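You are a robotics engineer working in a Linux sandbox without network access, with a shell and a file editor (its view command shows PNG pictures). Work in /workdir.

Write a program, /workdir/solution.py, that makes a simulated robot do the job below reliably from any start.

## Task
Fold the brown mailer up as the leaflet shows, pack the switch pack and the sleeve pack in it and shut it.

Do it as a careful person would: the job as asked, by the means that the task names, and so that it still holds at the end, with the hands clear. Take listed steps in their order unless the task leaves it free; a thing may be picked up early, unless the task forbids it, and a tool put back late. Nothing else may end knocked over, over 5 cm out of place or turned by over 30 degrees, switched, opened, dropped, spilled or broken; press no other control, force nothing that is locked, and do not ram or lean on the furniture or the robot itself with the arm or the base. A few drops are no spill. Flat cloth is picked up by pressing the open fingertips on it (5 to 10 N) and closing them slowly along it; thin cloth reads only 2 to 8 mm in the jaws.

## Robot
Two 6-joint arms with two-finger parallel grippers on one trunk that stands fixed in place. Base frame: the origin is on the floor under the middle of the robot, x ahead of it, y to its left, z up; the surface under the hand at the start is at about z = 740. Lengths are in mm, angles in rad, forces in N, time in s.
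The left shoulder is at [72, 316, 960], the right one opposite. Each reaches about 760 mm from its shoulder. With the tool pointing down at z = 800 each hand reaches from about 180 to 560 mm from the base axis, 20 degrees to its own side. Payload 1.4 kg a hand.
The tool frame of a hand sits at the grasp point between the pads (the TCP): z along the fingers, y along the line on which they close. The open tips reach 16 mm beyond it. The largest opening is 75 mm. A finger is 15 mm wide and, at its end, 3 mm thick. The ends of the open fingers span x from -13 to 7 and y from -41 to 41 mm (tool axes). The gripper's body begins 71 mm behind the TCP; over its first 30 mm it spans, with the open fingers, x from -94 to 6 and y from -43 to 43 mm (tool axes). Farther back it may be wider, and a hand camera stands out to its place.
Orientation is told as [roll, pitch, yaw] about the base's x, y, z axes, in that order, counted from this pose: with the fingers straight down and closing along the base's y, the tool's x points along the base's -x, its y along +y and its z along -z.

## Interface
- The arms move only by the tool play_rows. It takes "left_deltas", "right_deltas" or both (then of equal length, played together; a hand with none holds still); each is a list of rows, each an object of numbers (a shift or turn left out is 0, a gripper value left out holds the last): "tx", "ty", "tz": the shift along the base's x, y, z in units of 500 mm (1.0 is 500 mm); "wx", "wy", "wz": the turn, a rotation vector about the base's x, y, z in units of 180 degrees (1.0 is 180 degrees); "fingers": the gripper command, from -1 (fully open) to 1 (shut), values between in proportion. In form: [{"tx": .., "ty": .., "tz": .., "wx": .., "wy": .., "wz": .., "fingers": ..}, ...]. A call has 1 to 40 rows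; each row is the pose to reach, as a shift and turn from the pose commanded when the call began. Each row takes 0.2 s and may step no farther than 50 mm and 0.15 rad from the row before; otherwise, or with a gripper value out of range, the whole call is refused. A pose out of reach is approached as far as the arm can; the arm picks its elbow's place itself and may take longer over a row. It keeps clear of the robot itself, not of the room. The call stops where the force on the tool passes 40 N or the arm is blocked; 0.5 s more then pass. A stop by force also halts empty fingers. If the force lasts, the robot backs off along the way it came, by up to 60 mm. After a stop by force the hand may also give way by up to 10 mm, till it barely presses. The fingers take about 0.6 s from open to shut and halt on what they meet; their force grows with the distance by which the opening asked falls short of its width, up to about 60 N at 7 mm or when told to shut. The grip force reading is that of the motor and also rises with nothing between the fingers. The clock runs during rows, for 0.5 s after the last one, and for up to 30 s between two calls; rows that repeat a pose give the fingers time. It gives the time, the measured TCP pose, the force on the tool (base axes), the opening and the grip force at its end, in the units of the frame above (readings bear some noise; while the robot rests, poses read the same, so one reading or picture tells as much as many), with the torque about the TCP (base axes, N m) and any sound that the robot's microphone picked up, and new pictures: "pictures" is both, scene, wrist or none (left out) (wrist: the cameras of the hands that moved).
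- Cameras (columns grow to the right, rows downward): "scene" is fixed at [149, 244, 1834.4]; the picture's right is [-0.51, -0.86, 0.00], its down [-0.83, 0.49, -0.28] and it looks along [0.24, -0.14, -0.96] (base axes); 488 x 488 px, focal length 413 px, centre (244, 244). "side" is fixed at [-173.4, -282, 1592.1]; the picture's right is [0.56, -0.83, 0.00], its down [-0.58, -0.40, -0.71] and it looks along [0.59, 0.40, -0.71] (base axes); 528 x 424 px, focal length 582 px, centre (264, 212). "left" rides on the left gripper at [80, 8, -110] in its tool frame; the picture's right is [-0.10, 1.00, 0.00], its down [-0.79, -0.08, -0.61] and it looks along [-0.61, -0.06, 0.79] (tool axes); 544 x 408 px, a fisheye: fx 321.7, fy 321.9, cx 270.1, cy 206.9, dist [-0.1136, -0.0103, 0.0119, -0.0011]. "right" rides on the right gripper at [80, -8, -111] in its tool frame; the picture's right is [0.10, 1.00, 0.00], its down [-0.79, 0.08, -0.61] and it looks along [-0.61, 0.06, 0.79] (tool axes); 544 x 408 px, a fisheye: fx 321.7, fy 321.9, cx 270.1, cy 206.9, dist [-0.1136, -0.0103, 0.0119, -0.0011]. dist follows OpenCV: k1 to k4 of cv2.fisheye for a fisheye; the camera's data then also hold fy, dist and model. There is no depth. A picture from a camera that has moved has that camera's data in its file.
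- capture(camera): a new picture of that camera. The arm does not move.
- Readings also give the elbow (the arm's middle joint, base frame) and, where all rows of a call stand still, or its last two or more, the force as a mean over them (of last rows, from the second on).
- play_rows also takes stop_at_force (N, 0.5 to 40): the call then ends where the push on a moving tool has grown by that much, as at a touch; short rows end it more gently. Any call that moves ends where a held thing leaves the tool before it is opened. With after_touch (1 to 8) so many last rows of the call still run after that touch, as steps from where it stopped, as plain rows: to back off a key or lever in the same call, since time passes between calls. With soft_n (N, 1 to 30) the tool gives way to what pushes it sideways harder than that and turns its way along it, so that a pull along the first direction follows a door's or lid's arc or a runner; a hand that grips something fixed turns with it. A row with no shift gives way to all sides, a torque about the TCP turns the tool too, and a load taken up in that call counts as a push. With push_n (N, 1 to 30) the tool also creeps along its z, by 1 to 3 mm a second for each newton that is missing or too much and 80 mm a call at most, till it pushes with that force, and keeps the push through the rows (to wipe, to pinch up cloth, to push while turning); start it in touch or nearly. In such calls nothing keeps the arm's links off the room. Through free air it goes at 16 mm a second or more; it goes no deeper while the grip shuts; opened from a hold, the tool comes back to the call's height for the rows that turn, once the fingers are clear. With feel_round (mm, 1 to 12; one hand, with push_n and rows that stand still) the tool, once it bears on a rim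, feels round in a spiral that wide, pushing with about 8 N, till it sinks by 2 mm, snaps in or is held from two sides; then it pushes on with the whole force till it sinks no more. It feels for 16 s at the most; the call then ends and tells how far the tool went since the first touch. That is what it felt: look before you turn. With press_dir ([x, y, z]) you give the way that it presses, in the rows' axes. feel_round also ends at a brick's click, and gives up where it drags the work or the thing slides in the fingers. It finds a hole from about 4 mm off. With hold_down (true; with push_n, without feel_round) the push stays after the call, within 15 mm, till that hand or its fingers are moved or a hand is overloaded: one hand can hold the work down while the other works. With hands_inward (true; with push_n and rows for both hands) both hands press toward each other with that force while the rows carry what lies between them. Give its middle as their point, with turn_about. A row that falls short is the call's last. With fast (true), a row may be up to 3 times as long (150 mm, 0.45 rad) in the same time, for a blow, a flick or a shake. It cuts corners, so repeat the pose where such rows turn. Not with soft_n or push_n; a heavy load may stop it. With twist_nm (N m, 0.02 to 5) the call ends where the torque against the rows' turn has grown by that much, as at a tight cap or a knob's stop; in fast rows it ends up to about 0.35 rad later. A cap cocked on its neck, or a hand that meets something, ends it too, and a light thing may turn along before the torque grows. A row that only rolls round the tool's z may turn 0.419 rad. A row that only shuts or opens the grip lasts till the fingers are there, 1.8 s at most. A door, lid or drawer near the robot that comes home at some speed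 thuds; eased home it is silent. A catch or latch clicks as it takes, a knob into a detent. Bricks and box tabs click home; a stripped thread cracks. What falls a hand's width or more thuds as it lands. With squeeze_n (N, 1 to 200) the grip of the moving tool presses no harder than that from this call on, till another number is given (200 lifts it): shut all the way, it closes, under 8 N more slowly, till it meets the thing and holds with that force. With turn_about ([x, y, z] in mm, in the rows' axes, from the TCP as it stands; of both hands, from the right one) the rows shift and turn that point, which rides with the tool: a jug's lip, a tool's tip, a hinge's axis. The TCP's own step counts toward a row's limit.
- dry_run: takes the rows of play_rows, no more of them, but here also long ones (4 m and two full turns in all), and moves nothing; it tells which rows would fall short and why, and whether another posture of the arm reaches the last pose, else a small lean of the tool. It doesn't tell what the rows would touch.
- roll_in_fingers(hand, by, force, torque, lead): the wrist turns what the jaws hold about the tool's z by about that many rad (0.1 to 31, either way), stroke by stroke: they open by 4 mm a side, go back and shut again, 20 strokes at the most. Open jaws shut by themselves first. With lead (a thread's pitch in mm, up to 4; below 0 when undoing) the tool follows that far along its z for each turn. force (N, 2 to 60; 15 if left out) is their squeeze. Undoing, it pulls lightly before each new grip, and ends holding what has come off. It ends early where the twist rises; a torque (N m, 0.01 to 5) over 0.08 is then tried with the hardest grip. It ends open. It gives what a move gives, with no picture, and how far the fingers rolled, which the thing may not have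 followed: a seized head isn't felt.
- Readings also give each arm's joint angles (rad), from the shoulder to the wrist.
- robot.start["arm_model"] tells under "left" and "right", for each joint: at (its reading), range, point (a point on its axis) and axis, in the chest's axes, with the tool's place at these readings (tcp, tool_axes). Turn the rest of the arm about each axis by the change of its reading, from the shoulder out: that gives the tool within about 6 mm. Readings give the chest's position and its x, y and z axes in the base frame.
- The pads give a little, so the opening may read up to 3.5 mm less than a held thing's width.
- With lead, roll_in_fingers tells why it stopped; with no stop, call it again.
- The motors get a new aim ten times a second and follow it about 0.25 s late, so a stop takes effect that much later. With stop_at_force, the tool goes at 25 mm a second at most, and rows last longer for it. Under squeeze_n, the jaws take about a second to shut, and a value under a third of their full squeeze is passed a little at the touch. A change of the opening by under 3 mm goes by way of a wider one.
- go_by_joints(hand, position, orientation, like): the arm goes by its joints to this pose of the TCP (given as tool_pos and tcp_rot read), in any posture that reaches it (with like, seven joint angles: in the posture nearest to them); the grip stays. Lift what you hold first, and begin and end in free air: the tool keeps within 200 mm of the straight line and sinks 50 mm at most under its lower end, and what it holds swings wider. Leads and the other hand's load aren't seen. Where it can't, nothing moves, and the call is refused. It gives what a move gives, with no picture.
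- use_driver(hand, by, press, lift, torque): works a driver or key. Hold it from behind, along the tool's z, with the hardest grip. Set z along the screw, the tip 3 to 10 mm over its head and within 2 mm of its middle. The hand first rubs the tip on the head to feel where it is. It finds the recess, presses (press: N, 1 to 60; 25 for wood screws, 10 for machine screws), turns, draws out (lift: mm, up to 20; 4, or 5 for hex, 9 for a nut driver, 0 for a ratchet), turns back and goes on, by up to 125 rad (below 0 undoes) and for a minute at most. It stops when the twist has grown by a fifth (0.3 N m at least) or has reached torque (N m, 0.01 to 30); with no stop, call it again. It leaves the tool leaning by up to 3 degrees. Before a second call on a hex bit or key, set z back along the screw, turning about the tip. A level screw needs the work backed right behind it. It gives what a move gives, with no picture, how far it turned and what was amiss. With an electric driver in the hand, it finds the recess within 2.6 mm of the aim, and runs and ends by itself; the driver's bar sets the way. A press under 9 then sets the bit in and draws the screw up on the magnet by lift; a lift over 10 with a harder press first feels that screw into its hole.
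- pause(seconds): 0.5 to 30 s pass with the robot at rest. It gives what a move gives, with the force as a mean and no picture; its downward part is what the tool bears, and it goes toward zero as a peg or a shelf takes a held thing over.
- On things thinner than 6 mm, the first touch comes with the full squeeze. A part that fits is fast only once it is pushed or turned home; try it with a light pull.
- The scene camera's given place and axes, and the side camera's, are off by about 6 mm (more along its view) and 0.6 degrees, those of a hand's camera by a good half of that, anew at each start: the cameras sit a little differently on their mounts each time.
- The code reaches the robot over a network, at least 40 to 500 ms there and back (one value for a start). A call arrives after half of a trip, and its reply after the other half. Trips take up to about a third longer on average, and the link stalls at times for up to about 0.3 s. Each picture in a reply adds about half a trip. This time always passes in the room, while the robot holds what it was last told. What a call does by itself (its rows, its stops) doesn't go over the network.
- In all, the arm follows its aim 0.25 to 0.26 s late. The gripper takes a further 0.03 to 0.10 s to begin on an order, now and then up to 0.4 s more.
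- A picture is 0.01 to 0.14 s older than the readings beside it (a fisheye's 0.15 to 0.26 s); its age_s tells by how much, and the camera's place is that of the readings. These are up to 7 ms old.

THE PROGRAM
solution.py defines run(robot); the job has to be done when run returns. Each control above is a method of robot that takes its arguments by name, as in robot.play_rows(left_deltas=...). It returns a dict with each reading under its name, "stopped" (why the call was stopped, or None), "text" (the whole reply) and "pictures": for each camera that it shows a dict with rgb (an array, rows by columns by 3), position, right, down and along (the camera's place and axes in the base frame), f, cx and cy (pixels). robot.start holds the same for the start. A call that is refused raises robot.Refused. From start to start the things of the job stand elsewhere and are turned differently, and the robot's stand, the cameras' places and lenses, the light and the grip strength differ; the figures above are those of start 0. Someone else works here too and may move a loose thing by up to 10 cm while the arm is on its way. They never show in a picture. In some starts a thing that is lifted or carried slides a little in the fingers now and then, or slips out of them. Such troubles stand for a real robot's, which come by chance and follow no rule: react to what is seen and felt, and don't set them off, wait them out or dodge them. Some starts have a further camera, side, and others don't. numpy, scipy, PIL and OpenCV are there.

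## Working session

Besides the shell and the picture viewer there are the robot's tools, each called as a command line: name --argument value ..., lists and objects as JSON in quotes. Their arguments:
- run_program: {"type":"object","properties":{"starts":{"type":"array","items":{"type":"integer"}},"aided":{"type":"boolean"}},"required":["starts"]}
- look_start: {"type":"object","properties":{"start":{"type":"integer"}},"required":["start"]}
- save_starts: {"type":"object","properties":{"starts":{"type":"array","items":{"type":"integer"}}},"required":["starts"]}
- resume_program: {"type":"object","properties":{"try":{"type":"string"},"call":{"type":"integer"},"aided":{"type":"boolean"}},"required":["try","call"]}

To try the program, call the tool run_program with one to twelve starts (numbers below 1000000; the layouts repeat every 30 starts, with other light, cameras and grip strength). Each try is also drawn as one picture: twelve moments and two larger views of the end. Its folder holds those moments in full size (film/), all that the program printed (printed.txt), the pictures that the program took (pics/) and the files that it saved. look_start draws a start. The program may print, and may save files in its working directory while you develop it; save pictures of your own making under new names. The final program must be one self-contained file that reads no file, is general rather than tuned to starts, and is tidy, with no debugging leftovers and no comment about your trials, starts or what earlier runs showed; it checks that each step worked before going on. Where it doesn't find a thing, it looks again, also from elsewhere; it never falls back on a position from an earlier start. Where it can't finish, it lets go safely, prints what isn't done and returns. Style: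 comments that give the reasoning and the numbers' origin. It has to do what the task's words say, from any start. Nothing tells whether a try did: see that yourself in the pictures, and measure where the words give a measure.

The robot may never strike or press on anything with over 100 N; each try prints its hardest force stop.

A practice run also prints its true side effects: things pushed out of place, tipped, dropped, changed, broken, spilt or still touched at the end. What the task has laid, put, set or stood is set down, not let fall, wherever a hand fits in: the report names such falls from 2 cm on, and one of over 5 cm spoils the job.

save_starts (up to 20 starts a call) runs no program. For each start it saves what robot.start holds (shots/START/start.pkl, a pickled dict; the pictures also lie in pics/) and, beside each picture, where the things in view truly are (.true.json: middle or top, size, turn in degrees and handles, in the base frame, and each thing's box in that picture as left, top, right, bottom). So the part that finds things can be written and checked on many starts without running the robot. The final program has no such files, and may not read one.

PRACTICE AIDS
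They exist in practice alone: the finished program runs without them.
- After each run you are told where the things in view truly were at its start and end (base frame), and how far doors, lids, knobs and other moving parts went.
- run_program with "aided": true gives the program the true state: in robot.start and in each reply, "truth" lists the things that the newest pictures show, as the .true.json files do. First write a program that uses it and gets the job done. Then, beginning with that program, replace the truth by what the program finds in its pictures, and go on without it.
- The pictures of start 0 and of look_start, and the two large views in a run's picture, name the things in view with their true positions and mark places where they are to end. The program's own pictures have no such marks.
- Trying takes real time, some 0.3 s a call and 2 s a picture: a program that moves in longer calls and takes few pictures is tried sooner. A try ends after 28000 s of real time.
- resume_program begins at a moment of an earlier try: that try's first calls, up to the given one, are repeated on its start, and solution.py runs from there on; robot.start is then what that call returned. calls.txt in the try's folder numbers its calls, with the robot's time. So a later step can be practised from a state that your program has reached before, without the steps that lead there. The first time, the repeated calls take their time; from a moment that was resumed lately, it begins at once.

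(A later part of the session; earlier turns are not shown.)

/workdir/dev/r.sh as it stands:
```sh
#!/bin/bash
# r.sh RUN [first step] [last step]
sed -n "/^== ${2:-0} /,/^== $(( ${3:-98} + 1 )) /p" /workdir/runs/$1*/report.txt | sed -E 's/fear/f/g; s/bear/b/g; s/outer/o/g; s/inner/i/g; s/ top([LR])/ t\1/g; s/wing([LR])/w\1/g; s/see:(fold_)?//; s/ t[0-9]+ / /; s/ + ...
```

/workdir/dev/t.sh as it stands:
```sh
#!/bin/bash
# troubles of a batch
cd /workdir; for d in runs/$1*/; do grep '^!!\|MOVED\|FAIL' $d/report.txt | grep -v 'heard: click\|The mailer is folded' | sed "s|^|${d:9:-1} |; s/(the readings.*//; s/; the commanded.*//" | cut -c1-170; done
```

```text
truly, parts that move: brown mailer right front ear turns from 90 (shut) to 0 (open) degrees: -0 at the start, -29.7 to 152.7 on the way, 89.5 at the end; brown mailer front wall turns from 90 (shut) to 0 (open) degrees: 0 at the start, -0.1 to 148.2 on the way, 89.1 at the end; brown mailer right outer wall turns from 90 (shut) to 0 (open) degrees: -0 at the start, -12 to 90.4 on the way, 89.6 at the end; brown mailer right wall top turns from 90 (shut) to 0 (open) degrees: 0 at the start, -0.9 to 98.3 on the way, 86.3 at the end; brown mailer right inner wall turns from 90 (shut) to 0 (open) degrees: 0 at the start, -0.2 to 111.3 on the way, 93 at the end; brown mailer right back ear turns from 90 (shut) to 0 (open) degrees: 0 at the start, -25 to 149 on the way, 89.5 at the end; brown mailer left front ear turns from 90 (shut) to 0 (open) degrees: -0 at the start, -26.4 to 158.9 on the way, 89.5 at the end; brown mailer back wall turns from 90 (shut) to 0 (open) degrees: -0 at the start, -0.1 to 146.7 on the way, 91.1 at the end
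The mailer is folded, packed and shut.

start 182: the program ran to its end; ended at 1150 s after 517 calls; force stops 1, the hardest at 40 N; side effects: none; picture: runs/127_start182/film.png
truly, at the start (base frame, mm): brown mailer middle [422.0, 13.0, 741.0], turned -83.0 degrees; switch pack middle [360.0, -340.0, 749.0], turned -102.0 degrees; brown mailer inside top [426.0, 14.0, 743.0], turned -83.0 degrees; sleeve pack middle [382.0, 327.0, 748.0], turned -140.0 degrees; brown mailer right front ear middle [351.0, -111.0, 741.0], turned to -0.0 degrees (shut 90.0, open 0.0); brown mailer front wall middle [336.0, 3.0, 741.0], turned to 0.0 degrees (shut 90.0, open 0.0); brown mailer right outer wall middle [438.0, -110.0, 741.0], turned to -0.0 degrees (shut 90.0, open 0.0); brown mailer right wall top middle [442.0, -143.0, 741.0], turned to 0.0 degrees (shut 90.0, open 0.0); brown mailer right inner wall middle [446.0, -176.0, 741.0], turned to 0.0 degrees (shut 90.0, open 0.0); brown mailer left front ear middle [323.0, 117.0, 741.0], turned to -0.0 degrees (shut 90.0, open 0.0); brown mailer left outer wall middle [407.0, 136.0, 741.0], turned to -0.0 degrees (shut 90.0, open 0.0); brown mailer left wall top middle [402.0, 170.0, 741.0], turned to 0.0 degrees (shut 90.0, open 0.0); brown mailer right back ear middle [521.0, -90.0, 741.0], turned to 0.0 degrees (shut 90.0, open 0.0); brown mailer left inner wall middle [398.0, 203.0, 741.0], turned to 0.0 degrees (shut 90.0, open 0.0); brown mailer back wall middle [509.0, 24.0, 741.0], turned to -0.0 degrees (shut 90.0, open 0.0); brown mailer left back ear middle [493.0, 138.0, 741.0], turned to 0.0 degrees (shut 90.0, open 0.0)
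truly, at the end (base frame, mm): brown mailer middle [412.0, 0.0, 741.0], turned -91.0 degrees; scrap tray middle [505.0, -540.0, 754.0], turned -90.0 degrees; rusty switch middle [410.0, -650.0, 744.0], turned -85.0 degrees; brown mailer right wall top middle [411.0, -90.0, 803.0], turned to 90.3 degrees (shut 90.0, open 0.0); brown mailer left wall top middle [414.0, 90.0, 803.0], turned to 90.3 degrees (shut 90.0, open 0.0); brown mailer right outer wall middle [411.0, -94.0, 772.0], turned to 89.5 degrees (shut 90.0, open 0.0); brown mailer right inner wall middle [411.0, -86.0, 772.0], turned to 89.1 degrees (shut 90.0, open 0.0); brown mailer right lid wing middle [412.0, -81.0, 778.0], turned to 92.6 degrees (shut 90.0, open 0.0); brown mailer left outer wall middle [414.0, 93.0, 772.0], turned to 89.5 degrees (shut 90.0, open 0.0); brown mailer left inner wall middle [413.0, 86.0, 772.0], turned to 89.0 degrees (shut 90.0, open 0.0); brown mailer left lid wing middle [414.0, 81.0, 778.0], turned to 91.9 degrees (shut 90.0, open 0.0); switch lead middle [555.0, -637.0, 742.0]; bright switch middle [550.0, -675.0, 744.0], turned -96.0 degrees; brown mailer front wall middle [355.0, 1.0, 772.0], turned to 88.6 degrees (shut 90.0, open 0.0); brown mailer tuck flap middle [358.0, 1.0, 771.0], turned to 88.3 degrees (shut 90.0, open 0.0); brown mailer lid middle [413.0, 0.0, 800.0], turned to 91.3 degrees (shut 90.0, open 0.0)
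truly, parts that move: brown mailer right front ear turns from 90 (shut) to 0 (open) degrees: -0 at the start, -27.9 to 158.1 on the way, 89.5 at the end; brown mailer front wall turns from 90 (shut) to 0 (open) degrees: 0 at the start, 0 to 147.7 on the way, 88.6 at the end; brown mailer right outer wall turns from 90 (shut) to 0 (open) degrees: -0 at the start, -8 to 90.4 on the way, 89.5 at the end; brown mailer right wall top turns from 90 (shut) to 0 (open) degrees: 0 at the start, -1 to 98.2 on the way, 90.3 at the end; brown mailer right inner wall turns from 90 (shut) to 0 (open) degrees: 0 at the start, -0.1 to 111.5 on the way, 89.1 at the end; brown mailer left front ear turns from 90 (shut) to 0 (open) degrees: -0 at the start, -23.9 to 160.9 on the way, 89.5 at the end; brown mailer left outer wall turns from 90 (shut) to 0 (open) degrees: -0 at the start, -0.6 to 90.1 on the way, 89.5 at the end; brown mailer left wall top turns from 90 (shut) to 0 (open) degrees: 0 at the start, -1 to 98.1 on the way, 90.3 at the end
The mailer is folded, packed and shut.

start 195: the program ran to its end; ended at 1314 s after 536 calls; force stops 0; side effects: none; picture: runs/127_start195/film.png
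truly, at the start (base frame, mm): brown mailer middle [374.0, 162.0, 742.0], turned -12.0 degrees; switch pack middle [363.0, -107.0, 749.0], turned 11.0 degrees; brown mailer inside top [375.0, 166.0, 743.0], turned -12.0 degrees; sleeve pack middle [271.0, 523.0, 748.0], turned -152.0 degrees; brown mailer left lid wing middle [308.0, 353.0, 742.0], turned to -0.0 degrees (shut 90.0, open 0.0); brown mailer tuck flap middle [427.0, 411.0, 742.0], turned to 0.0 degrees (shut 90.0, open 0.0); brown mailer lid middle [410.0, 331.0, 742.0], turned to 0.0 degrees (shut 90.0, open 0.0); brown mailer left front ear middle [243.0, 102.0, 742.0], turned to -0.0 degrees (shut 90.0, open 0.0); brown mailer front wall middle [356.0, 77.0, 742.0], turned to -0.0 degrees (shut 90.0, open 0.0); brown mailer left back ear middle [279.0, 270.0, 742.0], turned to -0.0 degrees (shut 90.0, open 0.0); brown mailer back wall middle [392.0, 247.0, 742.0], turned to -0.1 degrees (shut 90.0, open 0.0); brown mailer left outer wall middle [252.0, 188.0, 742.0], turned to -0.0 degrees (shut 90.0, open 0.0); brown mailer right lid wing middle [512.0, 310.0, 742.0], turned to -0.0 degrees (shut 90.0, open 0.0); brown mailer left wall top middle [219.0, 195.0, 742.0], turned to -0.0 degrees (shut 90.0, open 0.0); brown mailer right front ear middle [468.0, 54.0, 742.0], turned to -0.0 degrees (shut 90.0, open 0.0); brown mailer left inner wall middle [187.0, 202.0, 742.0], turned to -0.0 degrees (shut 90.0, open 0.0)
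truly, at the end (base frame, mm): brown mailer middle [411.0, -1.0, 741.0], turned -91.0 degrees; scrap tray middle [404.0, -448.0, 754.0], turned -88.0 degrees; rusty switch middle [310.0, -550.0, 744.0], turned -85.0 degrees; switch lead middle [455.0, -537.0, 742.0]; bright switch middle [450.0, -575.0, 744.0], turned -96.0 degrees; brown mailer left wall top middle [412.0, 90.0, 803.0], turned to 89.8 degrees (shut 90.0, open 0.0); brown mailer right wall top middle [410.0, -91.0, 803.0], turned to 87.7 degrees (shut 90.0, open 0.0); brown mailer left outer wall middle [412.0, 93.0, 772.0], turned to 89.5 degrees (shut 90.0, open 0.0); brown mailer right outer wall middle [410.0, -94.0, 772.0], turned to 89.5 degrees (shut 90.0, open 0.0); brown mailer left inner wall middle [412.0, 86.0, 773.0], turned to 89.5 degrees (shut 90.0, open 0.0); brown mailer right inner wall middle [410.0, -87.0, 773.0], turned to 91.6 degrees (shut 90.0, open 0.0); brown mailer right lid wing middle [411.0, -82.0, 778.0], turned to 92.3 degrees (shut 90.0, open 0.0); switch lead middle [596.0, -577.0, 742.0]; brown mailer front wall middle [354.0, 0.0, 772.0], turned to 89.1 degrees (shut 90.0, open 0.0); brown mailer tuck flap middle [357.0, 0.0, 771.0], turned to 88.2 degrees (shut 90.0, open 0.0); brown mailer lid middle [411.0, -1.0, 800.0], turned to 91.3 degrees (shut 90.0, open 0.0)
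truly, parts that move: brown mailer left lid wing turns from 90 (shut) to 0 (open) degrees: -0 at the start, -32.1 to 154 on the way, 91.9 at the end; brown mailer tuck flap turns from 90 (shut) to 0 (open) degrees: 0 at the start, -0.8 to 114.3 on the way, 88.2 at the end; brown mailer lid turns from 90 (shut) to 0 (open) degrees: 0 at the start, -23.7 to 91.3 on the way, 91.3 at the end; brown mailer left front ear turns from 90 (shut) to 0 (open) degrees: -0 at the start, -24.5 to 156.5 on the way, 89.5 at the end; brown mailer front wall turns from 90 (shut) to 0 (open) degrees: -0 at the start, -0.1 to 147.9 on the way, 89.1 at the end; brown mailer left back ear turns from 90 (shut) to 0 (open) degrees: -0 at the start, -20.3 to 149.9 on the way, 89.5 at the end; brown mailer back wall turns from 90 (shut) to 0 (open) degrees: -0.1 at the start, -0.1 to 146.2 on the way, 91.1 at the end; brown mailer left outer wall turns from 90 (shut) to 0 (open) degrees: -0 at the start, -0.1 to 90.4 on the way, 89.5 at the end
The mailer is folded, packed and shut.

start 181: the program ran to its end; ended at 1348 s after 527 calls; force stops 0; side effects: none; picture: runs/127_start181/film.png
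truly, at the start (base frame, mm): brown mailer middle [538.0, 83.0, 742.0], turned 60.0 degrees; switch pack middle [524.0, -172.0, 749.0], turned -156.0 degrees; brown mailer inside top [535.0, 85.0, 743.0], turned 60.0 degrees; sleeve pack middle [467.0, 415.0, 748.0], turned -149.0 degrees; rusty switch middle [410.0, -550.0, 744.0], turned -85.0 degrees; scrap tray middle [505.0, -440.0, 754.0], turned -90.0 degrees; brown mailer tuck flap middle [319.0, 212.0, 741.0], turned to 0.0 degrees (shut 90.0, open 0.0); switch lead middle [555.0, -537.0, 742.0]; bright switch middle [550.0, -575.0, 744.0], turned -96.0 degrees; brown mailer right lid wing middle [442.0, 261.0, 742.0], turned to -0.0 degrees (shut 90.0, open 0.0); brown mailer lid middle [390.0, 170.0, 742.0], turned to -0.0 degrees (shut 90.0, open 0.0)
truly, at the end (base frame, mm): brown mailer middle [415.0, 0.0, 741.0], turned -94.0 degrees; rusty switch middle [410.0, -550.0, 744.0], turned -85.0 degrees; scrap tray middle [505.0, -440.0, 754.0], turned -90.0 degrees; switch lead middle [555.0, -537.0, 742.0]; brown mailer left wall top middle [420.0, 90.0, 803.0], turned to 88.2 degrees (shut 90.0, open 0.0); brown mailer right wall top middle [409.0, -90.0, 803.0], turned to 88.5 degrees (shut 90.0, open 0.0); bright switch middle [550.0, -575.0, 744.0], turned -96.0 degrees; brown mailer right front ear middle [376.0, -88.0, 772.0], turned to 89.5 degrees (shut 90.0, open 0.0); brown mailer left outer wall middle [421.0, 93.0, 772.0], turned to 89.5 degrees (shut 90.0, open 0.0); brown mailer right outer wall middle [408.0, -93.0, 772.0], turned to 89.5 degrees (shut 90.0, open 0.0); brown mailer left inner wall middle [420.0, 86.0, 773.0], turned to 91.1 degrees (shut 90.0, open 0.0); brown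 mailer left lid wing middle [421.0, 81.0, 778.0], turned to 91.7 degrees (shut 90.0, open 0.0); brown mailer right inner wall middle [409.0, -86.0, 773.0], turned to 90.8 degrees (shut 90.0, open 0.0); brown mailer front wall middle [357.0, 4.0, 772.0], turned to 87.8 degrees (shut 90.0, open 0.0); brown mailer tuck flap middle [361.0, 4.0, 771.0], turned to 88.1 degrees (shut 90.0, open 0.0); brown mailer lid middle [415.0, 0.0, 800.0], turned to 91.4 degrees (shut 90.0, open 0.0)
truly, parts that move: brown mailer tuck flap turns from 90 (shut) to 0 (open) degrees: 0 at the start, -1 to 114.8 on the way, 88.1 at the end; brown mailer right lid wing turns from 90 (shut) to 0 (open) degrees: -0 at the start, -0 to 154.2 on the way, 91.4 at the end; brown mailer lid turns from 90 (shut) to 0 (open) degrees: -0 at the start, -20 to 91.4 on the way, 91.4 at the end; brown mailer back wall turns from 90 (shut) to 0 (open) degrees: -0 at the start, -0.1 to 147 on the way, 91 at the end; brown mailer left back ear turns from 90 (shut) to 0 (open) degrees: -0 at the start, -21.7 to 149.2 on the way, 89.5 at the end; brown mailer left lid wing turns from 90 (shut) to 0 (open) degrees: -0 at the start, -33.8 to 153.4 on the way, 91.7 at the end; brown mailer right back ear turns from 90 (shut) to 0 (open) degrees: -0 at the start, -26 to 150.8 on the way, 89.5 at the end; brown mailer left outer wall turns from 90 (shut) to 0 (open) degrees: -0 at the start, -0.2 to 90.4 on the way, 89.5 at the end
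The mailer is folded, packed and shut.

start 204: the program ran to its end; ended at 1194 s after 505 calls; force stops 0; side effects: none; picture: runs/127_start204/film.png
truly, at the start (base frame, mm): brown mailer middle [462.0, -12.0, 742.0], turned -2.0 degrees; switch pack middle [407.0, -201.0, 749.0], turned 161.0 degrees; brown mailer inside top [462.0, -8.0, 743.0], turned -2.0 degrees; sleeve pack middle [545.0, 431.0, 748.0], turned 41.0 degrees; rusty switch middle [410.0, -600.0, 744.0], turned -85.0 degrees; scrap tray middle [505.0, -490.0, 754.0], turned -90.0 degrees; switch lead middle [555.0, -587.0, 742.0]; bright switch middle [550.0, -625.0, 744.0], turned -96.0 degrees; brown mailer tuck flap middle [472.0, 242.0, 742.0], turned to 0.0 degrees (shut 90.0, open 0.0); brown mailer left lid wing middle [364.0, 165.0, 742.0], turned to -0.0 degrees (shut 90.0, open 0.0); brown mailer left front ear middle [344.0, -93.0, 742.0], turned to -0.0 degrees (shut 90.0, open 0.0); brown mailer lid middle [469.0, 161.0, 742.0], turned to 0.0 degrees (shut 90.0, open 0.0)
truly, at the end (base frame, mm): brown mailer middle [420.0, 4.0, 741.0], turned -95.0 degrees; rusty switch middle [410.0, -600.0, 744.0], turned -85.0 degrees; scrap tray middle [505.0, -490.0, 754.0], turned -90.0 degrees; brown mailer left wall top middle [428.0, 94.0, 803.0], turned to 90.2 degrees (shut 90.0, open 0.0); brown mailer right wall top middle [412.0, -86.0, 803.0], turned to 88.8 degrees (shut 90.0, open 0.0); switch lead middle [555.0, -587.0, 742.0]; brown mailer left outer wall middle [428.0, 97.0, 772.0], turned to 89.5 degrees (shut 90.0, open 0.0); brown mailer right outer wall middle [411.0, -89.0, 772.0], turned to 89.5 degrees (shut 90.0, open 0.0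); brown mailer left inner wall middle [427.0, 90.0, 772.0], turned to 89.1 degrees (shut 90.0, open 0.0); brown mailer left lid wing middle [428.0, 85.0, 778.0], turned to 92.1 degrees (shut 90.0, open 0.0); brown mailer right inner wall middle [412.0, -82.0, 773.0], turned to 90.5 degrees (shut 90.0, open 0.0); brown mailer right lid wing middle [413.0, -77.0, 778.0], turned to 92.0 degrees (shut 90.0, open 0.0); bright switch middle [550.0, -625.0, 744.0], turned -96.0 degrees; brown mailer front wall middle [363.0, 9.0, 772.0], turned to 89.1 degrees (shut 90.0, open 0.0); brown mailer tuck flap middle [366.0, 9.0, 771.0], turned to 88.1 degrees (shut 90.0, open 0.0); brown mailer lid middle [420.0, 4.0, 800.0], turned to 91.5 degrees (shut 90.0, open 0.0)
truly, parts that move: brown mailer tuck flap turns from 90 (shut) to 0 (open) degrees: 0 at the start, -0.1 to 114.1 on the way, 88.1 at the end; brown mailer left lid wing turns from 90 (shut) to 0 (open) degrees: -0 at the start, -37.3 to 154.3 on the way, 92.1 at the end; brown mailer left front ear turns from 90 (shut) to 0 (open) degrees: -0 at the start, -24.5 to 160.4 on the way, 89.5 at the end; brown mailer lid turns from 90 (shut) to 0 (open) degrees: 0 at the start, -22.1 to 91.5 on the way, 91.5 at the end; brown mailer left back ear turns from 90 (shut) to 0 (open) degrees: -0 at the start, -22.9 to 146.8 on the way, 89.5 at the end; brown mailer back wall turns from 90 (shut) to 0 (open) degrees: -0.1 at the start, -0.1 to 147.2 on the way, 90.9 at the end; brown mailer left outer wall turns from 90 (shut) to 0 (open) degrees: -0 at the start, -1 to 90 on the way, 89.5 at the end; brown mailer left wall top turns from 90 (shut) to 0 (open) degrees: -0 at the start, -1.1 to 98.1 on the way, 90.2 at the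 end
The mailer is folded, packed and shut.

start 205: the program ran to its end; ended at 1222 s after 533 calls; force stops 1, the hardest at 40 N; side effects: none; picture: runs/127_start205/film.png
truly, at the start (base frame, mm): brown mailer middle [421.0, 47.0, 741.0], turned -69.0 degrees; switch pack middle [523.0, -206.0, 749.0], turned -146.0 degrees; brown mailer inside top [425.0, 48.0, 743.0], turned -69.0 degrees; sleeve pack middle [354.0, 451.0, 748.0], turned 163.0 degrees; brown mailer left front ear middle [299.0, 122.0, 741.0], turned to -0.0 degrees (shut 90.0, open 0.0); scrap tray middle [455.0, -490.0, 754.0], turned -90.0 degrees; brown mailer left inner wall middle [351.0, 225.0, 741.0], turned to 0.0 degrees (shut 90.0, open 0.0); brown mailer left wall top middle [363.0, 194.0, 741.0], turned to 0.0 degrees (shut 90.0, open 0.0); brown mailer left outer wall middle [376.0, 162.0, 741.0], turned to -0.0 degrees (shut 90.0, open 0.0); rusty switch middle [360.0, -600.0, 744.0], turned -85.0 degrees; brown mailer front wall middle [340.0, 15.0, 741.0], turned to 0.0 degrees (shut 90.0, open 0.0); brown mailer left back ear middle [459.0, 185.0, 741.0], turned to 0.0 degrees (shut 90.0, open 0.0); switch lead middle [505.0, -587.0, 742.0]; brown mailer back wall middle [502.0, 78.0, 741.0], turned to -0.0 degrees (shut 90.0, open 0.0); bright switch middle [500.0, -625.0, 744.0], turned -96.0 degrees; brown mailer left lid wing middle [544.0, 207.0, 741.0], turned to 0.0 degrees (shut 90.0, open 0.0)
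truly, at the end (base frame, mm): brown mailer middle [425.0, 12.0, 741.0], turned -91.0 degrees; scrap tray middle [455.0, -490.0, 754.0], turned -90.0 degrees; rusty switch middle [360.0, -600.0, 744.0], turned -85.0 degrees; switch lead middle [505.0, -587.0, 742.0]; bright switch middle [500.0, -625.0, 744.0], turned -96.0 degrees; brown mailer left wall top middle [426.0, 102.0, 803.0], turned to 90.3 degrees (shut 90.0, open 0.0); brown mailer left outer wall middle [426.0, 105.0, 772.0], turned to 89.5 degrees (shut 90.0, open 0.0); brown mailer right wall top middle [423.0, -78.0, 803.0], turned to 82.8 degrees (shut 90.0, open 0.0); brown mailer left inner wall middle [426.0, 98.0, 772.0], turned to 89.0 degrees (shut 90.0, open 0.0); brown mailer right outer wall middle [423.0, -82.0, 772.0], turned to 89.6 degrees (shut 90.0, open 0.0); brown mailer right inner wall middle [423.0, -75.0, 773.0], turned to 96.5 degrees (shut 90.0, open 0.0); brown mailer right lid wing middle [424.0, -69.0, 778.0], turned to 92.5 degrees (shut 90.0, open 0.0); brown mailer front wall middle [368.0, 13.0, 772.0], turned to 89.1 degrees (shut 90.0, open 0.0); brown mailer tuck flap middle [371.0, 13.0, 771.0], turned to 88.2 degrees (shut 90.0, open 0.0); brown mailer lid middle [425.0, 12.0, 800.0], turned to 91.4 degrees (shut 90.0, open 0.0)
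truly, parts that move: brown mailer left front ear turns from 90 (shut) to 0 (open) degrees: -0 at the start, -24.7 to 155.9 on the way, 89.5 at the end; brown mailer left inner wall turns from 90 (shut) to 0 (open) degrees: 0 at the start, 0 to 111.6 on the way, 89 at the end; brown mailer left wall top turns from 90 (shut) to 0 (open) degrees: 0 at the start, -0.9 to 98.3 on the way, 90.3 at the end; brown mailer left outer wall turns from 90 (shut) to 0 (open) degrees: -0 at the start, -0.4 to 90 on the way, 89.5 at the end; brown mailer front wall turns from 90 (shut) to 0 (open) degrees: 0 at the start, 0 to 147.9 on the way, 89.1 at the end; brown mailer left back ear turns from 90 (shut) to 0 (open) degrees: 0 at the start, -23.7 to 152.8 on the way, 89.5 at the end; brown mailer back wall turns from 90 (shut) to 0 (open) degrees: -0 at the start, -0.1 to 147.6 on the way, 91 at the end; brown mailer left lid wing turns from 90 (shut) to 0 (open) degrees: 0 at the start, -41.2 to 153.3 on the way, 91.3 at the end
The mailer is folded, packed and shut.

start 206: the program ran to its end; ended at 1180 s after 519 calls; force stops 0; side effects: none; picture: runs/127_start206/film.png
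truly, at the start (base frame, mm): brown mailer middle [391.0, 27.0, 742.0], turned -76.0 degrees; switch pack middle [404.0, -317.0, 749.0], turned -107.0 degrees; brown mailer inside top [395.0, 28.0, 743.0], turned -76.0 degrees; sleeve pack middle [565.0, 378.0, 748.0], turned 3.0 degrees; brown mailer right front ear middle [336.0, -105.0, 742.0], turned to -0.0 degrees (shut 90.0, open 0.0); brown mailer right outer wall middle [421.0, -93.0, 742.0], turned to -0.0 degrees (shut 90.0, open 0.0); brown mailer right wall top middle [429.0, -126.0, 742.0], turned to -0.0 degrees (shut 90.0, open 0.0); brown mailer front wall middle [307.0, 7.0, 742.0], turned to -0.0 degrees (shut 90.0, open 0.0); brown mailer right inner wall middle [437.0, -158.0, 742.0], turned to -0.0 degrees (shut 90.0, open 0.0); brown mailer right back ear middle [502.0, -64.0, 742.0], turned to -0.0 degrees (shut 90.0, open 0.0); brown mailer back wall middle [476.0, 48.0, 742.0], turned to -0.0 degrees (shut 90.0, open 0.0); brown mailer left front ear middle [281.0, 119.0, 742.0], turned to -0.0 degrees (shut 90.0, open 0.0); brown mailer left outer wall middle [362.0, 148.0, 742.0], turned to -0.0 degrees (shut 90.0, open 0.0); brown mailer right lid wing middle [584.0, -33.0, 742.0], turned to -0.0 degrees (shut 90.0, open 0.0); brown mailer left inner wall middle [346.0, 213.0, 742.0], turned to -0.0 degrees (shut 90.0, open 0.0); brown mailer left wall top middle [354.0, 181.0, 742.0], turned to -0.0 degrees (shut 90.0, open 0.0)
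truly, at the end (base frame, mm): brown mailer middle [412.0, 11.0, 741.0], turned -90.0 degrees; scrap tray middle [505.0, -590.0, 754.0], turned -90.0 degrees; brown mailer left wall top middle [413.0, 101.0, 803.0], turned to 87.7 degrees (shut 90.0, open 0.0); brown mailer right wall top middle [412.0, -79.0, 803.0], turned to 89.7 degrees (shut 90.0, open 0.0); brown mailer left outer wall middle [413.0, 104.0, 772.0], turned to 89.5 degrees (shut 90.0, open 0.0); rusty switch middle [410.0, -700.0, 744.0], turned -85.0 degrees; brown mailer left inner wall middle [413.0, 97.0, 773.0], turned to 91.6 degrees (shut 90.0, open 0.0); brown mailer left lid wing middle [414.0, 93.0, 778.0], turned to 90.8 degrees (shut 90.0, open 0.0); brown mailer right outer wall middle [412.0, -83.0, 772.0], turned to 89.5 degrees (shut 90.0, open 0.0); brown mailer right inner wall middle [412.0, -75.0, 773.0], turned to 89.6 degrees (shut 90.0, open 0.0); brown mailer right lid wing middle [413.0, -70.0, 778.0], turned to 91.5 degrees (shut 90.0, open 0.0); switch lead middle [555.0, -687.0, 742.0]; brown mailer front wall middle [355.0, 11.0, 772.0], turned to 89.1 degrees (shut 90.0, open 0.0); brown mailer tuck flap middle [359.0, 11.0, 771.0], turned to 88.1 degrees (shut 90.0, open 0.0); brown mailer lid middle [413.0, 11.0, 800.0], turned to 91.4 degrees (shut 90.0, open 0.0)
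truly, parts that move: brown mailer right front ear turns from 90 (shut) to 0 (open) degrees: -0 at the start, -28.8 to 153.7 on the way, 89.5 at the end; brown mailer right outer wall turns from 90 (shut) to 0 (open) degrees: -0 at the start, -8.9 to 90.1 on the way, 89.5 at the end; brown mailer right wall top turns from 90 (shut) to 0 (open) degrees: -0 at the start, -0.9 to 98.1 on the way, 89.7 at the end; brown mailer front wall turns from 90 (shut) to 0 (open) degrees: -0 at the start, -0 to 148 on the way, 89.1 at the end; brown mailer right inner wall turns from 90 (shut) to 0 (open) degrees: -0 at the start, -0.2 to 108.2 on the way, 89.6 at the end; brown mailer right back ear turns from 90 (shut) to 0 (open) degrees: -0 at the start, -25 to 147 on the way, 89.4 at the end; brown mailer back wall turns from 90 (shut) to 0 (open) degrees: -0 at the start, -0.1 to 146.7 on the way, 91 at the end; brown mailer left front ear turns from 90 (shut) to 0 (open) degrees: -0 at the start, -24.7 to 152.1 on the way, 89.5 at the end
The mailer is folded, packed and shut.

start 207: the program ran to its end; ended at 1173 s after 483 calls; force stops 0; side effects: none; picture: runs/127_start207/film.png
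truly, at the start (base frame, mm): brown mailer middle [428.0, 16.0, 741.0], turned -82.0 degrees; switch pack middle [496.0, -431.0, 749.0], turned -174.0 degrees; brown mailer inside top [432.0, 16.0, 743.0], turned -82.0 degrees; sleeve pack middle [553.0, 394.0, 748.0], turned 31.0 degrees; scrap tray middle [505.0, -590.0, 754.0], turned -90.0 degrees; rusty switch middle [410.0, -700.0, 744.0], turned -85.0 degrees; switch lead middle [555.0, -687.0, 742.0]; bright switch middle [550.0, -725.0, 744.0], turned -96.0 degrees; brown mailer left inner wall middle [401.0, 205.0, 741.0], turned to 0.0 degrees (shut 90.0, open 0.0); brown mailer left wall top middle [406.0, 172.0, 741.0], turned to 0.0 degrees (shut 90.0, open 0.0); brown mailer right inner wall middle [455.0, -173.0, 741.0], turned to 0.0 degrees (shut 90.0, open 0.0); brown mailer left front ear middle [327.0, 117.0, 741.0], turned to -0.0 degrees (shut 90.0, open 0.0); brown mailer left outer wall middle [411.0, 139.0, 741.0], turned to -0.0 degrees (shut 90.0, open 0.0)
truly, at the end (base frame, mm): brown mailer middle [412.0, 2.0, 741.0], turned -90.0 degrees; scrap tray middle [505.0, -590.0, 754.0], turned -90.0 degrees; brown mailer left wall top middle [413.0, 92.0, 803.0], turned to 88.9 degrees (shut 90.0, open 0.0); rusty switch middle [410.0, -700.0, 744.0], turned -85.0 degrees; brown mailer right wall top middle [412.0, -89.0, 803.0], turned to 88.5 degrees (shut 90.0, open 0.0); brown mailer left outer wall middle [413.0, 95.0, 772.0], turned to 89.5 degrees (shut 90.0, open 0.0); brown mailer left inner wall middle [413.0, 88.0, 773.0], turned to 90.4 degrees (shut 90.0, open 0.0); brown mailer right outer wall middle [412.0, -92.0, 772.0], turned to 89.5 degrees (shut 90.0, open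 0.0); brown mailer right inner wall middle [412.0, -85.0, 773.0], turned to 90.8 degrees (shut 90.0, open 0.0); brown mailer right lid wing middle [413.0, -79.0, 778.0], turned to 92.2 degrees (shut 90.0, open 0.0); switch lead middle [555.0, -687.0, 742.0]; brown mailer front wall middle [355.0, 2.0, 772.0], turned to 89.1 degrees (shut 90.0, open 0.0); brown mailer tuck flap middle [359.0, 2.0, 771.0], turned to 88.2 degrees (shut 90.0, open 0.0); brown mailer lid middle [413.0, 2.0, 800.0], turned to 91.4 degrees (shut 90.0, open 0.0)
truly, parts that move: brown mailer left inner wall turns from 90 (shut) to 0 (open) degrees: 0 at the start, -0.2 to 111 on the way, 90.4 at the end; brown mailer left wall top turns from 90 (shut) to 0 (open) degrees: 0 at the start, -0.9 to 98.2 on the way, 88.9 at the end; brown mailer right inner wall turns from 90 (shut) to 0 (open) degrees: 0 at the start, 0 to 104.3 on the way, 90.8 at the end; brown mailer left front ear turns from 90 (shut) to 0 (open) degrees: -0 at the start, -24.3 to 159.7 on the way, 89.5 at the end; brown mailer left outer wall turns from 90 (shut) to 0 (open) degrees: -0 at the start, -0.6 to 90.4 on the way, 89.5 at the end; brown mailer front wall turns from 90 (shut) to 0 (open) degrees: 0 at the start, 0 to 147.8 on the way, 89.1 at the end; brown mailer back wall turns from 90 (shut) to 0 (open) degrees: -0 at the start, -0.1 to 146.8 on the way, 91 at the end; brown mailer left back ear turns from 90 (shut) to 0 (open) degrees: 0 at the start, -21.4 to 150.3 on the way, 89.5 at the end
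The mailer is folded, packed and shut.

start 208: the program ran to its end; ended at 1158 s after 507 calls; force stops 0; side effects: none; picture: runs/127_start208/film.png
truly, at the start (base frame, mm): brown mailer middle [381.0, 109.0, 742.0], turned -104.0 degrees; switch pack middle [457.0, -226.0, 749.0], turned 153.0 degrees; brown mailer inside top [385.0, 108.0, 743.0], turned -104.0 degrees; sleeve pack middle [548.0, 391.0, 748.0], turned -72.0 degrees; scrap tray middle [455.0, -490.0, 754.0], turned -90.0 degrees; rusty switch middle [360.0, -600.0, 744.0], turned -85.0 degrees; switch lead middle [505.0, -587.0, 742.0]; bright switch middle [500.0, -625.0, 744.0], turned -96.0 degrees; brown mailer left inner wall middle [426.0, 294.0, 742.0], turned to -0.0 degrees (shut 90.0, open 0.0); brown mailer left front ear middle [325.0, 241.0, 742.0], turned to -0.0 degrees (shut 90.0, open 0.0); brown mailer right inner wall middle [336.0, -77.0, 742.0], turned to -0.0 degrees (shut 90.0, open 0.0); brown mailer left wall top middle [419.0, 262.0, 742.0], turned to -0.0 degrees (shut 90.0, open 0.0); brown mailer left outer wall middle [411.0, 229.0, 742.0], turned to -0.0 degrees (shut 90.0, open 0.0); brown mailer right wall top middle [343.0, -45.0, 742.0], turned to -0.0 degrees (shut 90.0, open 0.0)
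truly, at the end (base frame, mm): brown mailer middle [428.0, -2.0, 741.0], turned -93.0 degrees; scrap tray middle [455.0, -490.0, 754.0], turned -90.0 degrees; rusty switch middle [360.0, -600.0, 744.0], turned -85.0 degrees; switch lead middle [505.0, -587.0, 742.0]; bright switch middle [500.0, -625.0, 744.0], turned -96.0 degrees; brown mailer right wall top middle [423.0, -92.0, 803.0], turned to 86.2 degrees (shut 90.0, open 0.0); brown mailer left wall top middle [434.0, 88.0, 803.0], turned to 88.9 degrees (shut 90.0, open 0.0); brown mailer right outer wall middle [423.0, -95.0, 772.0], turned to 89.6 degrees (shut 90.0, open 0.0); brown mailer right inner wall middle [424.0, -88.0, 773.0], turned to 93.1 degrees (shut 90.0, open 0.0); brown mailer left outer wall middle [434.0, 91.0, 772.0], turned to 89.5 degrees (shut 90.0, open 0.0); brown mailer right lid wing middle [424.0, -83.0, 778.0], turned to 91.4 degrees (shut 90.0, open 0.0); brown mailer left inner wall middle [433.0, 84.0, 773.0], turned to 90.4 degrees (shut 90.0, open 0.0); brown mailer front wall middle [371.0, 1.0, 772.0], turned to 89.0 degrees (shut 90.0, open 0.0); brown mailer tuck flap middle [375.0, 1.0, 771.0], turned to 88.3 degrees (shut 90.0, open 0.0)
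truly, parts that move: brown mailer left inner wall turns from 90 (shut) to 0 (open) degrees: -0 at the start, -0 to 110.8 on the way, 90.4 at the end; brown mailer left front ear turns from 90 (shut) to 0 (open) degrees: -0 at the start, -24.3 to 157.6 on the way, 89.5 at the end; brown mailer right inner wall turns from 90 (shut) to 0 (open) degrees: -0 at the start, -0.1 to 110.2 on the way, 93.1 at the end; brown mailer left wall top turns from 90 (shut) to 0 (open) degrees: -0 at the start, -0.9 to 98.2 on the way, 88.9 at the end; brown mailer left outer wall turns from 90 (shut) to 0 (open) degrees: -0 at the start, -0.4 to 90.3 on the way, 89.5 at the end; brown mailer right wall top turns from 90 (shut) to 0 (open) degrees: -0 at the start, -0.9 to 98.4 on the way, 86.2 at the end; brown mailer front wall turns from 90 (shut) to 0 (open) degrees: -0 at the start, -0.1 to 147.8 on the way, 89 at the end; brown mailer back wall turns from 90 (shut) to 0 (open) degrees: -0 at the start, -0.1 to 146.8 on the way, 91.2 at the end
The mailer is folded, packed and shut.

start 209: the program ran to its end; ended at 1212 s after 524 calls; force stops 0; side effects: none; picture: runs/127_start209/film.png
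truly, at the start (base frame, mm): brown mailer middle [354.0, 57.0, 741.0], turned -83.0 degrees; switch pack middle [413.0, -296.0, 749.0], turned -151.0 degrees; brown mailer inside top [358.0, 58.0, 743.0], turned -83.0 degrees; sleeve pack middle [442.0, 360.0, 748.0], turned -74.0 degrees; brown mailer right front ear middle [284.0, -68.0, 741.0], turned to -0.0 degrees (shut 90.0, open 0.0); brown mailer left inner wall middle [330.0, 247.0, 741.0], turned to 0.0 degrees (shut 90.0, open 0.0); brown mailer right wall top middle [374.0, -99.0, 741.0], turned to 0.0 degrees (shut 90.0, open 0.0); brown mailer right outer wall middle [370.0, -66.0, 741.0], turned to -0.0 degrees (shut 90.0, open 0.0); brown mailer right inner wall middle [379.0, -132.0, 741.0], turned to 0.0 degrees (shut 90.0, open 0.0); brown mailer left wall top middle [334.0, 214.0, 741.0], turned to 0.0 degrees (shut 90.0, open 0.0); brown mailer left back ear middle [425.0, 182.0, 741.0], turned to 0.0 degrees (shut 90.0, open 0.0); brown mailer left outer wall middle [339.0, 180.0, 741.0], turned to -0.0 degrees (shut 90.0, open 0.0); brown mailer right back ear middle [454.0, -46.0, 741.0], turned to 0.0 degrees (shut 90.0, open 0.0); brown mailer front wall middle [268.0, 46.0, 741.0], turned to 0.0 degrees (shut 90.0, open 0.0); brown mailer left lid wing middle [513.0, 183.0, 741.0], turned to 0.0 degrees (shut 90.0, open 0.0); brown mailer left front ear middle [255.0, 160.0, 741.0], turned to -0.0 degrees (shut 90.0, open 0.0)
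truly, at the end (base frame, mm): brown mailer middle [428.0, -13.0, 741.0], turned -96.0 degrees; scrap tray middle [455.0, -540.0, 754.0], turned -90.0 degrees; rusty switch middle [360.0, -650.0, 744.0], turned -85.0 degrees; brown mailer right wall top middle [418.0, -103.0, 803.0], turned to 88.7 degrees (shut 90.0, open 0.0); switch lead middle [505.0, -637.0, 742.0]; brown mailer right outer wall middle [417.0, -106.0, 772.0], turned to 89.5 degrees (shut 90.0, open 0.0); brown mailer left wall top middle [438.0, 76.0, 803.0], turned to 88.1 degrees (shut 90.0, open 0.0); brown mailer right inner wall middle [418.0, -99.0, 773.0], turned to 90.6 degrees (shut 90.0, open 0.0); brown mailer right lid wing middle [419.0, -95.0, 778.0], turned to 90.2 degrees (shut 90.0, open 0.0); brown mailer left outer wall middle [438.0, 80.0, 772.0], turned to 89.5 degrees (shut 90.0, open 0.0); bright switch middle [500.0, -675.0, 744.0], turned -96.0 degrees; brown mailer left inner wall middle [438.0, 73.0, 773.0], turned to 91.2 degrees (shut 90.0, open 0.0); brown mailer front wall middle [371.0, -7.0, 772.0], turned to 89.1 degrees (shut 90.0, open 0.0); brown mailer tuck flap middle [374.0, -7.0, 771.0], turned to 88.3 degrees (shut 90.0, open 0.0); brown mailer lid middle [428.0, -13.0, 800.0], turned to 91.3 degrees (shut 90.0, open 0.0)
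truly, parts that move: brown mailer right front ear turns from 90 (shut) to 0 (open) degrees: -0 at the start, -28.3 to 154.2 on the way, 89.5 at the end; brown mailer left inner wall turns from 90 (shut) to 0 (open) degrees: 0 at the start, 0 to 109 on the way, 91.2 at the end; brown mailer right wall top turns from 90 (shut) to 0 (open) degrees: 0 at the start, -1 to 98.4 on the way, 88.7 at the end; brown mailer right outer wall turns from 90 (shut) to 0 (open) degrees: -0 at the start, -8 to 90.4 on the way, 89.5 at the end; brown mailer right inner wall turns from 90 (shut) to 0 (open) degrees: 0 at the start, -0.2 to 111 on the way, 90.6 at the end; brown mailer left wall top turns from 90 (shut) to 0 (open) degrees: 0 at the start, -1.2 to 98.1 on the way, 88.1 at the end; brown mailer left back ear turns from 90 (shut) to 0 (open) degrees: 0 at the start, -22.1 to 148.1 on the way, 89.5 at the end; brown mailer left outer wall turns from 90 (shut) to 0 (open) degrees: -0 at the start, -0.2 to 90.4 on the way, 89.5 at the end
The mailer is folded, packed and shut.
```

```bash
cd /workdir; bash dev/t.sh 127; for d in runs/127_*; do echo "${d:9} $(bash dev/r.sh ${d:5} 8 8 | grep ' top ' | sed 's/.*e(/e(/') | $(bash dev/r.sh ${d:5} 10 10 | grep ' top ' | sed 's/.*) m(/m(/')"; done
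```

```text
start182 !!    # 118 stopped in row 5 (left hand): the force on the tool passed its limit at 40 N 
start195 !! locate pick sleeve pack 372
start195 !! pack the sleeve pack: the left hand can't take the sleeve pack as it lies
start196 !!    # 522 stopped in row 13 (left hand): the held thing left the tool
start205 !! PACK SHIFT pick switch pack (517,-212) (482,-230) 67
start205 !! PACK SHIFT pick switch pack (482,-230) (464,-242) 70
start205 !!    # 508 stopped in row 4 (right hand): the force on the tool passed its limit at 40 N 
start179 e(-4,9,1) back=71 bL=147 | m(2,-5,-1) op0.0 413,0,0 e(-3,7,1) bR=149
start181 e(4,5,1) bL=149 | m(2,-3,0) op0.0 414,-8,-1 e(6,4,1) bR=150
start182 e(0,-6,-0) back=71 bL=148 | m(1,-4,2) op0.0 420,-3,-1 e(3,-6,-1) bR=144
start195 e(-0,4,0) back=72 bL=149 | m(-1,-4,0) op0.1 416,-2,1 e(2,3,-0) bR=146
start196 e(-3,5,1) back=71 bL=147 | m(2,-4,0) op0.0 390,-3,1 e(-3,4,1) bR=150
start199 e(-1,-0,-1) back=73 bL=153 front=75 | m(0,-3,1) op0.1 417,-0,-0 e(0,-0,-0) back=70 bR=144
start204 e(-1,0,-0) back=72 bL=146 | m(1,-4,0) op0.0 414,-8,-2 e(-0,1,-0) bR=148
start205 e(-5,-5,-0) back=74 bL=152 | m(1,-1,0) op0.1 403,-5,-2 e(-4,-7,0) back=69 bR=148
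start206 e(1,-5,-1) back=71 bL=151 | m(1,-4,-2) op0.0 419,1,1 e(2,-6,-1) bR=146
start207 e(-4,-0,-0) back=73 bL=150 | m(0,-3,0) op0.0 406,3,-3 e(-2,-0,0) back=68 bR=146
start208 e(-4,-2,0) back=72 bL=148 | m(1,-4,2) op0.0 417,0,0 e(-2,-2,0) bR=147
start209 e(-2,10,1) bL=147 | m(1,-4,0) op0.1 391,-5,-0 e(-1,9,1) bR=148
```

```bash
cd /workdir; cat src/g_packs.py
```

```text
def hover_room(arm, T):
    """The joints' room at a grasp and 45 mm above it, where the hand looks before it takes hold."""
    return min(arm.room(T), arm.room(shifted(T, 45 * Z)))


class Packer(Setup):
    """Handling the two packs."""

    def locate(self, name):
        """Find a pack on the table: from above, then with the arms out of the way, then with the hands' cameras."""
        def search(camera):
            self.note_pack(name, find_pack(self.view(camera), name, (450, 0), 620))
            return self.packs[name] is not None
        if search("scene"):
            return
        self.stand_back(self.left, self.right)
        if search("scene"):
            return
        for arm in self.arms.values():
            self.travel(arm, hand_at((330, arm.sign * 400, 960), aim(arm.sign * 15, 5)), 75)
            if search(arm.hand):
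                return
        raise Trouble(f"the {name} is not to be seen")

    def grasps(self, arm, name, P, plain=False):
        """The tool poses, best first, that take a pack at P across its width with the tips 4 mm over the table.
        Only a plain one, upright at the middle, fits into the box."""
        height = PACKS[name][0][2]
        card = self.card()
        points = np.concatenate([[(0, 0, 0)], card[card[:, 2] > TABLE + 6],
                                 *(p for other, p in self.things.items() if other != name)])
        kinds = sorted(itertools.product((8, 0, 20, 30, 40, -12, -25), (0, 9, -9), (0, -30, 30)),
                       key=lambda k: abs(k[0] - 8) + 2 * abs(k[1]) + abs(k[2]) / 2)
        for lean, tilt, along in kinds[:2] if plain else kinds:
            grip = hand_at((along, 0, 4 + abs(tilt) / 2 - height / 2), turn(X, tilt) @ aim(0, lean))
            for T in sorted((P @ pose(turn(Z, flip)) @ grip for flip in (0, 180)), key=lambda T: -arm.room(T)):
                if hover_room(arm, T) > 0.07 and arm.clearance(T, {75}, points, 0) > 4:
                    yield T

    def grasp(self, arm, name, plain=False):
        """The best grasp with 0.25 rad of room if there is one: a stretched elbow goes 0.1 rad in a few mm."""
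        return max(self.grasps(arm, name, self.packs[name], plain), key=lambda T: min(hover_room(arm, T), 0.25),
                   default=None)

    def carrier(self, name):
        """The arm on the pack's side."""
        if self.packs[name] is None:
            self.locate(name)
        return self.left if self.packs[name][1, 3] > self.world["y"] else self.right

    def pick(self, arm, name, plain=False):
        """Hover over the pack till its own camera sees it where it was thought to be, then take it and lift it."""
        size = PACKS[name][0]
        self.release(arm)
        for _ in range(5):
            believed, T = self.packs[name], self.grasp(arm, name, plain)
            if T is None:
                raise Trouble(f"the {arm.hand} hand can't take the {name} as it lies")
            self.travel(arm, shifted(T, 45 * Z), 75)
            self.wait(0.8)      # the picture is older than its readings, so a far-stretched arm must have come to rest
            seen = find_pack(self.view(arm.hand), name, believed[:3, 3], 30, believed[2, 3] - size[2] / 2)
            if seen is None:
                self.locate(name)
                continue
            self.note_pack(name, seen)
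            if np.linalg.norm(seen[:3, 3] - believed[:3, 3]) < 12 and abs(seen[:3, 0] @ believed[:3, 0]) > 0.98:
                break
        else:
            raise Trouble(f"the {name} is not where it seems to be")
        T = seen @ pose(turn(Z, 180 * (seen[:3, 0] @ believed[:3, 0] < 0))) @ inv(believed) @ T
        arm.task, arm.way_out = name, (75, T[2, :3] * 45)
        self.move(arm, shifted(T, 24 * Z), speed=60)
        self.settle(arm, within=3)
        self.move(arm, T, speed=50)
        # 15 N holds a pack many times over and doesn't crush it.
        self.move(arm, dict(open=0, rows=6), squeeze_n=15)
        self.check_grip(arm, name)
        self.note_pack(name, None)
        arm.load = inv(T) @ seen, size / 2
        self.move(arm, shifted(T, 25 * Z))

    @staticmethod
    def check_grip(arm, name):
        if abs(arm.opening - PACKS[name][0][1]) > 6:
            raise Trouble(f"the {name} is not in the {arm.hand} hand")

    def set_down(self, arm, name, T, out):
        """Lower the pack till it bears on something, open only a little, and rise by `out`."""
        self.move(arm, shifted(T, 12 * Z))
        self.settle(arm, within=2)
        self.move(arm, T, dict(force=-2 * Z), speed=40)
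        self.check_grip(arm, name)
        arm.load, arm.way_out = None, (PACKS[name][0][1] + 8, T[:3, :3].T @ out)
        self.move(arm, dict(open=arm.way_out[0], force=-Z, rows=3), squeeze_n=200)
        self.release(arm)

    def in_the_way(self, name, P):
        """By how much a pack at P is nearer than 315 mm to where the mailer is folded: the side flaps reach
        223 mm, and the fingers work beyond them."""
        middle = min(400, self.table.near / self.table.back[0] - 290), 10
        half = PACKS[name][0] / 2
        return 315 - np.linalg.norm(apply(P, lattice(-half, half, 30))[:, :2] - middle, axis=1).min()

    def parking(self, arm, name):
        """The tool pose that lays the carried pack aside, on the bare table, where a plain grasp can take it."""
        (seat, half), table = arm.load, self.table
        tree, here = cKDTree(np.concatenate([self.card(), *self.things.values()])), arm.goal @ seat
        places = [pose(turn(Z, yaw), (x, arm.sign * y, TABLE + half[2])) for x in np.arange(table.edge + 60, 560, 25)
                  for y in range(280, 480, 15) for yaw in range(0, 360, 20)]
        unseen = cKDTree(np.r_[[(0, 0, 0)], table.unseen])

        def cost(P):    # out of the way and in the scene camera's sight, with little carrying and turning
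            return (4 * max(0, self.in_the_way(name, P) + 35) + 2 * max(0, 70 - unseen.query(P[:3, 3])[0])
                    + np.linalg.norm(P[:3, 3] - here[:3, 3]) / 4 - 20 * P[:3, 0] @ here[:3, 0])
        for P in sorted(places, key=cost):
            points = apply(P, lattice(-half, half, 30))
            if (points[:, 0].min() > table.edge + 25 and table.ends[0] + 25 < points[:, 1].min()
                    and points[:, 1].max() < table.ends[1] - 25 and tree.query(points)[0].min() > 30
                    and hover_room(arm, P @ inv(seat)) > 0.2
                    and arm.clearance(shifted(P, 9 * Z) @ inv(seat), {75}, tree.data, 0) > 4
                    and any(hover_room(arm, T) > 0.25 for T in self.grasps(arm, name, P, True))):
                return P @ inv(seat)
        return shifted(arm.goal, -25 * Z)

    def lay_aside(self, name):
        """Move a pack that lies in the way of the folding, or where no plain grasp can take it."""
        arm = self.carrier(name)
        if self.grasp(arm, name, True) is not None and (self.latched or self.in_the_way(name, self.packs[name]) < 0):
            return
        if self.latched and self.grasp(arm, name) is None:      # it lies too close by the box, so that makes way
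            holder = self.left if arm is self.right and "L" in self.latched else self.right
            away = 70 * unit(self.place()[:2] - self.packs[name][:2, 3])
            self.bring(np.r_[self.place()[:2] + away, 0], self.side_hold(holder), by=holder)
            self.rest(holder)
            self.locate(name)
        try:
            self.pick(arm, name)
            T, seat = self.parking(arm, name), arm.load[0]
            self.travel(arm, shifted(T, 25 * Z))
            self.set_down(arm, name, T, 45 * Z)
        finally:
            arm.load = None
        self.note_pack(name, T @ seat)
        self.rest(arm)

    def mind_packs(self):
        """Look from above whether someone has shifted a pack that is waiting, and keep it out of the way."""
        waiting = {name: P for name, P in self.packs.items() if P is not None}
        view = self.view("scene") if waiting else None
        for name, P in waiting.items():
            seen = find_pack(view, name, P[:3, 3], 130)
            if seen is not None and np.linalg.norm(seen[:3, 3] - P[:3, 3]) > 35:
                self.note_pack(name, seen)
                self.lay_aside(name)

    def box_pose(self, arm, level):
        """The tool pose that has a pack in the middle of the box: the pack in the hand, else one in a plain grasp."""
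        T = self.put((-1, 0, level + 5), aim(-arm.sign * 90, 8))
        if arm.load is None:
            return T
        seat, half = arm.load
        return max((self.bench() @ pose(turn(Z, yaw), (-1, 0, level + 1 + half[2])) @ inv(seat) for yaw in (90, -90)),
                   key=lambda U: U[:3, 0] @ T[:3, 0])

    def find_packed(self, name, level, *cameras):
        """The pack's pose, if one of these cameras sees it lying within the box's walls."""
        half, B = PACKS[name][0] / 2, self.bench()
        for camera in cameras:
            P = find_pack(self.view(camera), name, B[:3, 3], 45, TABLE + level)
            if P is not None and (abs(apply(inv(B) @ P, lattice(-half, half))[:, :2]) < (60, 88)).all():
                return P
        return None

    def carry_in(self, name, level):
        """The box is turned by 45 degrees towards the carrying arm, so that the wrist clears the open lid. The pack
        goes round the wing, just so high that the hand's camera passes over the lid, and stays over the table."""
        self.lay_aside(name)
        arm, back = self.carrier(name), np.clip(self.table.edge - 210, 20, 85)
        holder, above = self.other(arm), (88 - level) * Z
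        self.bring((400 + back, arm.sign * 0.66 * back, arm.sign * 45), self.side_hold(holder)
                   + poses_of(arm, [shifted(self.box_pose(arm, level), k * above) for k in (0, 1)]), by=holder)
        self.rest(holder)
        self.watch(arm)
        self.see(3, cameras=("scene", arm.hand))
        self.pick(arm, name, True)
        for x, y, height in ((80, 215, 125), (10, 205, 125), (-10, 150, 88)):
            T = shifted(self.box_pose(arm, height), self.along(x, arm.sign * y, 0))
            if arm.room(T) > 0.03 and arm.clearance(T, {50}, self.obstacles(arm)) > 8:
                self.travel(arm, T)
                self.check_grip(arm, name)
        for _ in range(3):
            self.travel(arm, shifted(self.box_pose(arm, level), above + self.along(-10, 0, 0)))
            if not self.track():
                break
        self.check_grip(arm, name)
        return arm

    def pack(self, name, level):
        """Lay a pack into the middle of the box, on this level. One that has slipped from the fingers into the box
        is set straight too, if the fingers fit in beside it."""
        inside = None
        if self.packs[name] is None:
            self.stand_back(self.left, self.right)
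            inside = self.find_packed(name, level, "scene")
        try:
            if inside is None:
                arm = self.carry_in(name, level)
            else:
                arm = self.left if self.place()[2] > 0 else self.right
                if next(self.grasps(arm, name, inside, True), None) is None:
                    return
                self.note_pack(name, inside)
                self.pick(arm, name, True)
            self.set_down(arm, name, self.box_pose(arm, level), (88 - level) * Z + self.along(-8, 0, 0))
        finally:
            self.left.load = self.right.load = None
            if inside is not None:
                self.note_pack(name, None)
        if self.find_packed(name, level, arm.hand, "scene") is None:
            raise Trouble(f"the {name} is not to be seen in the box")
        self.watch(arm)
        self.see(3, cameras=("scene", arm.hand))
```

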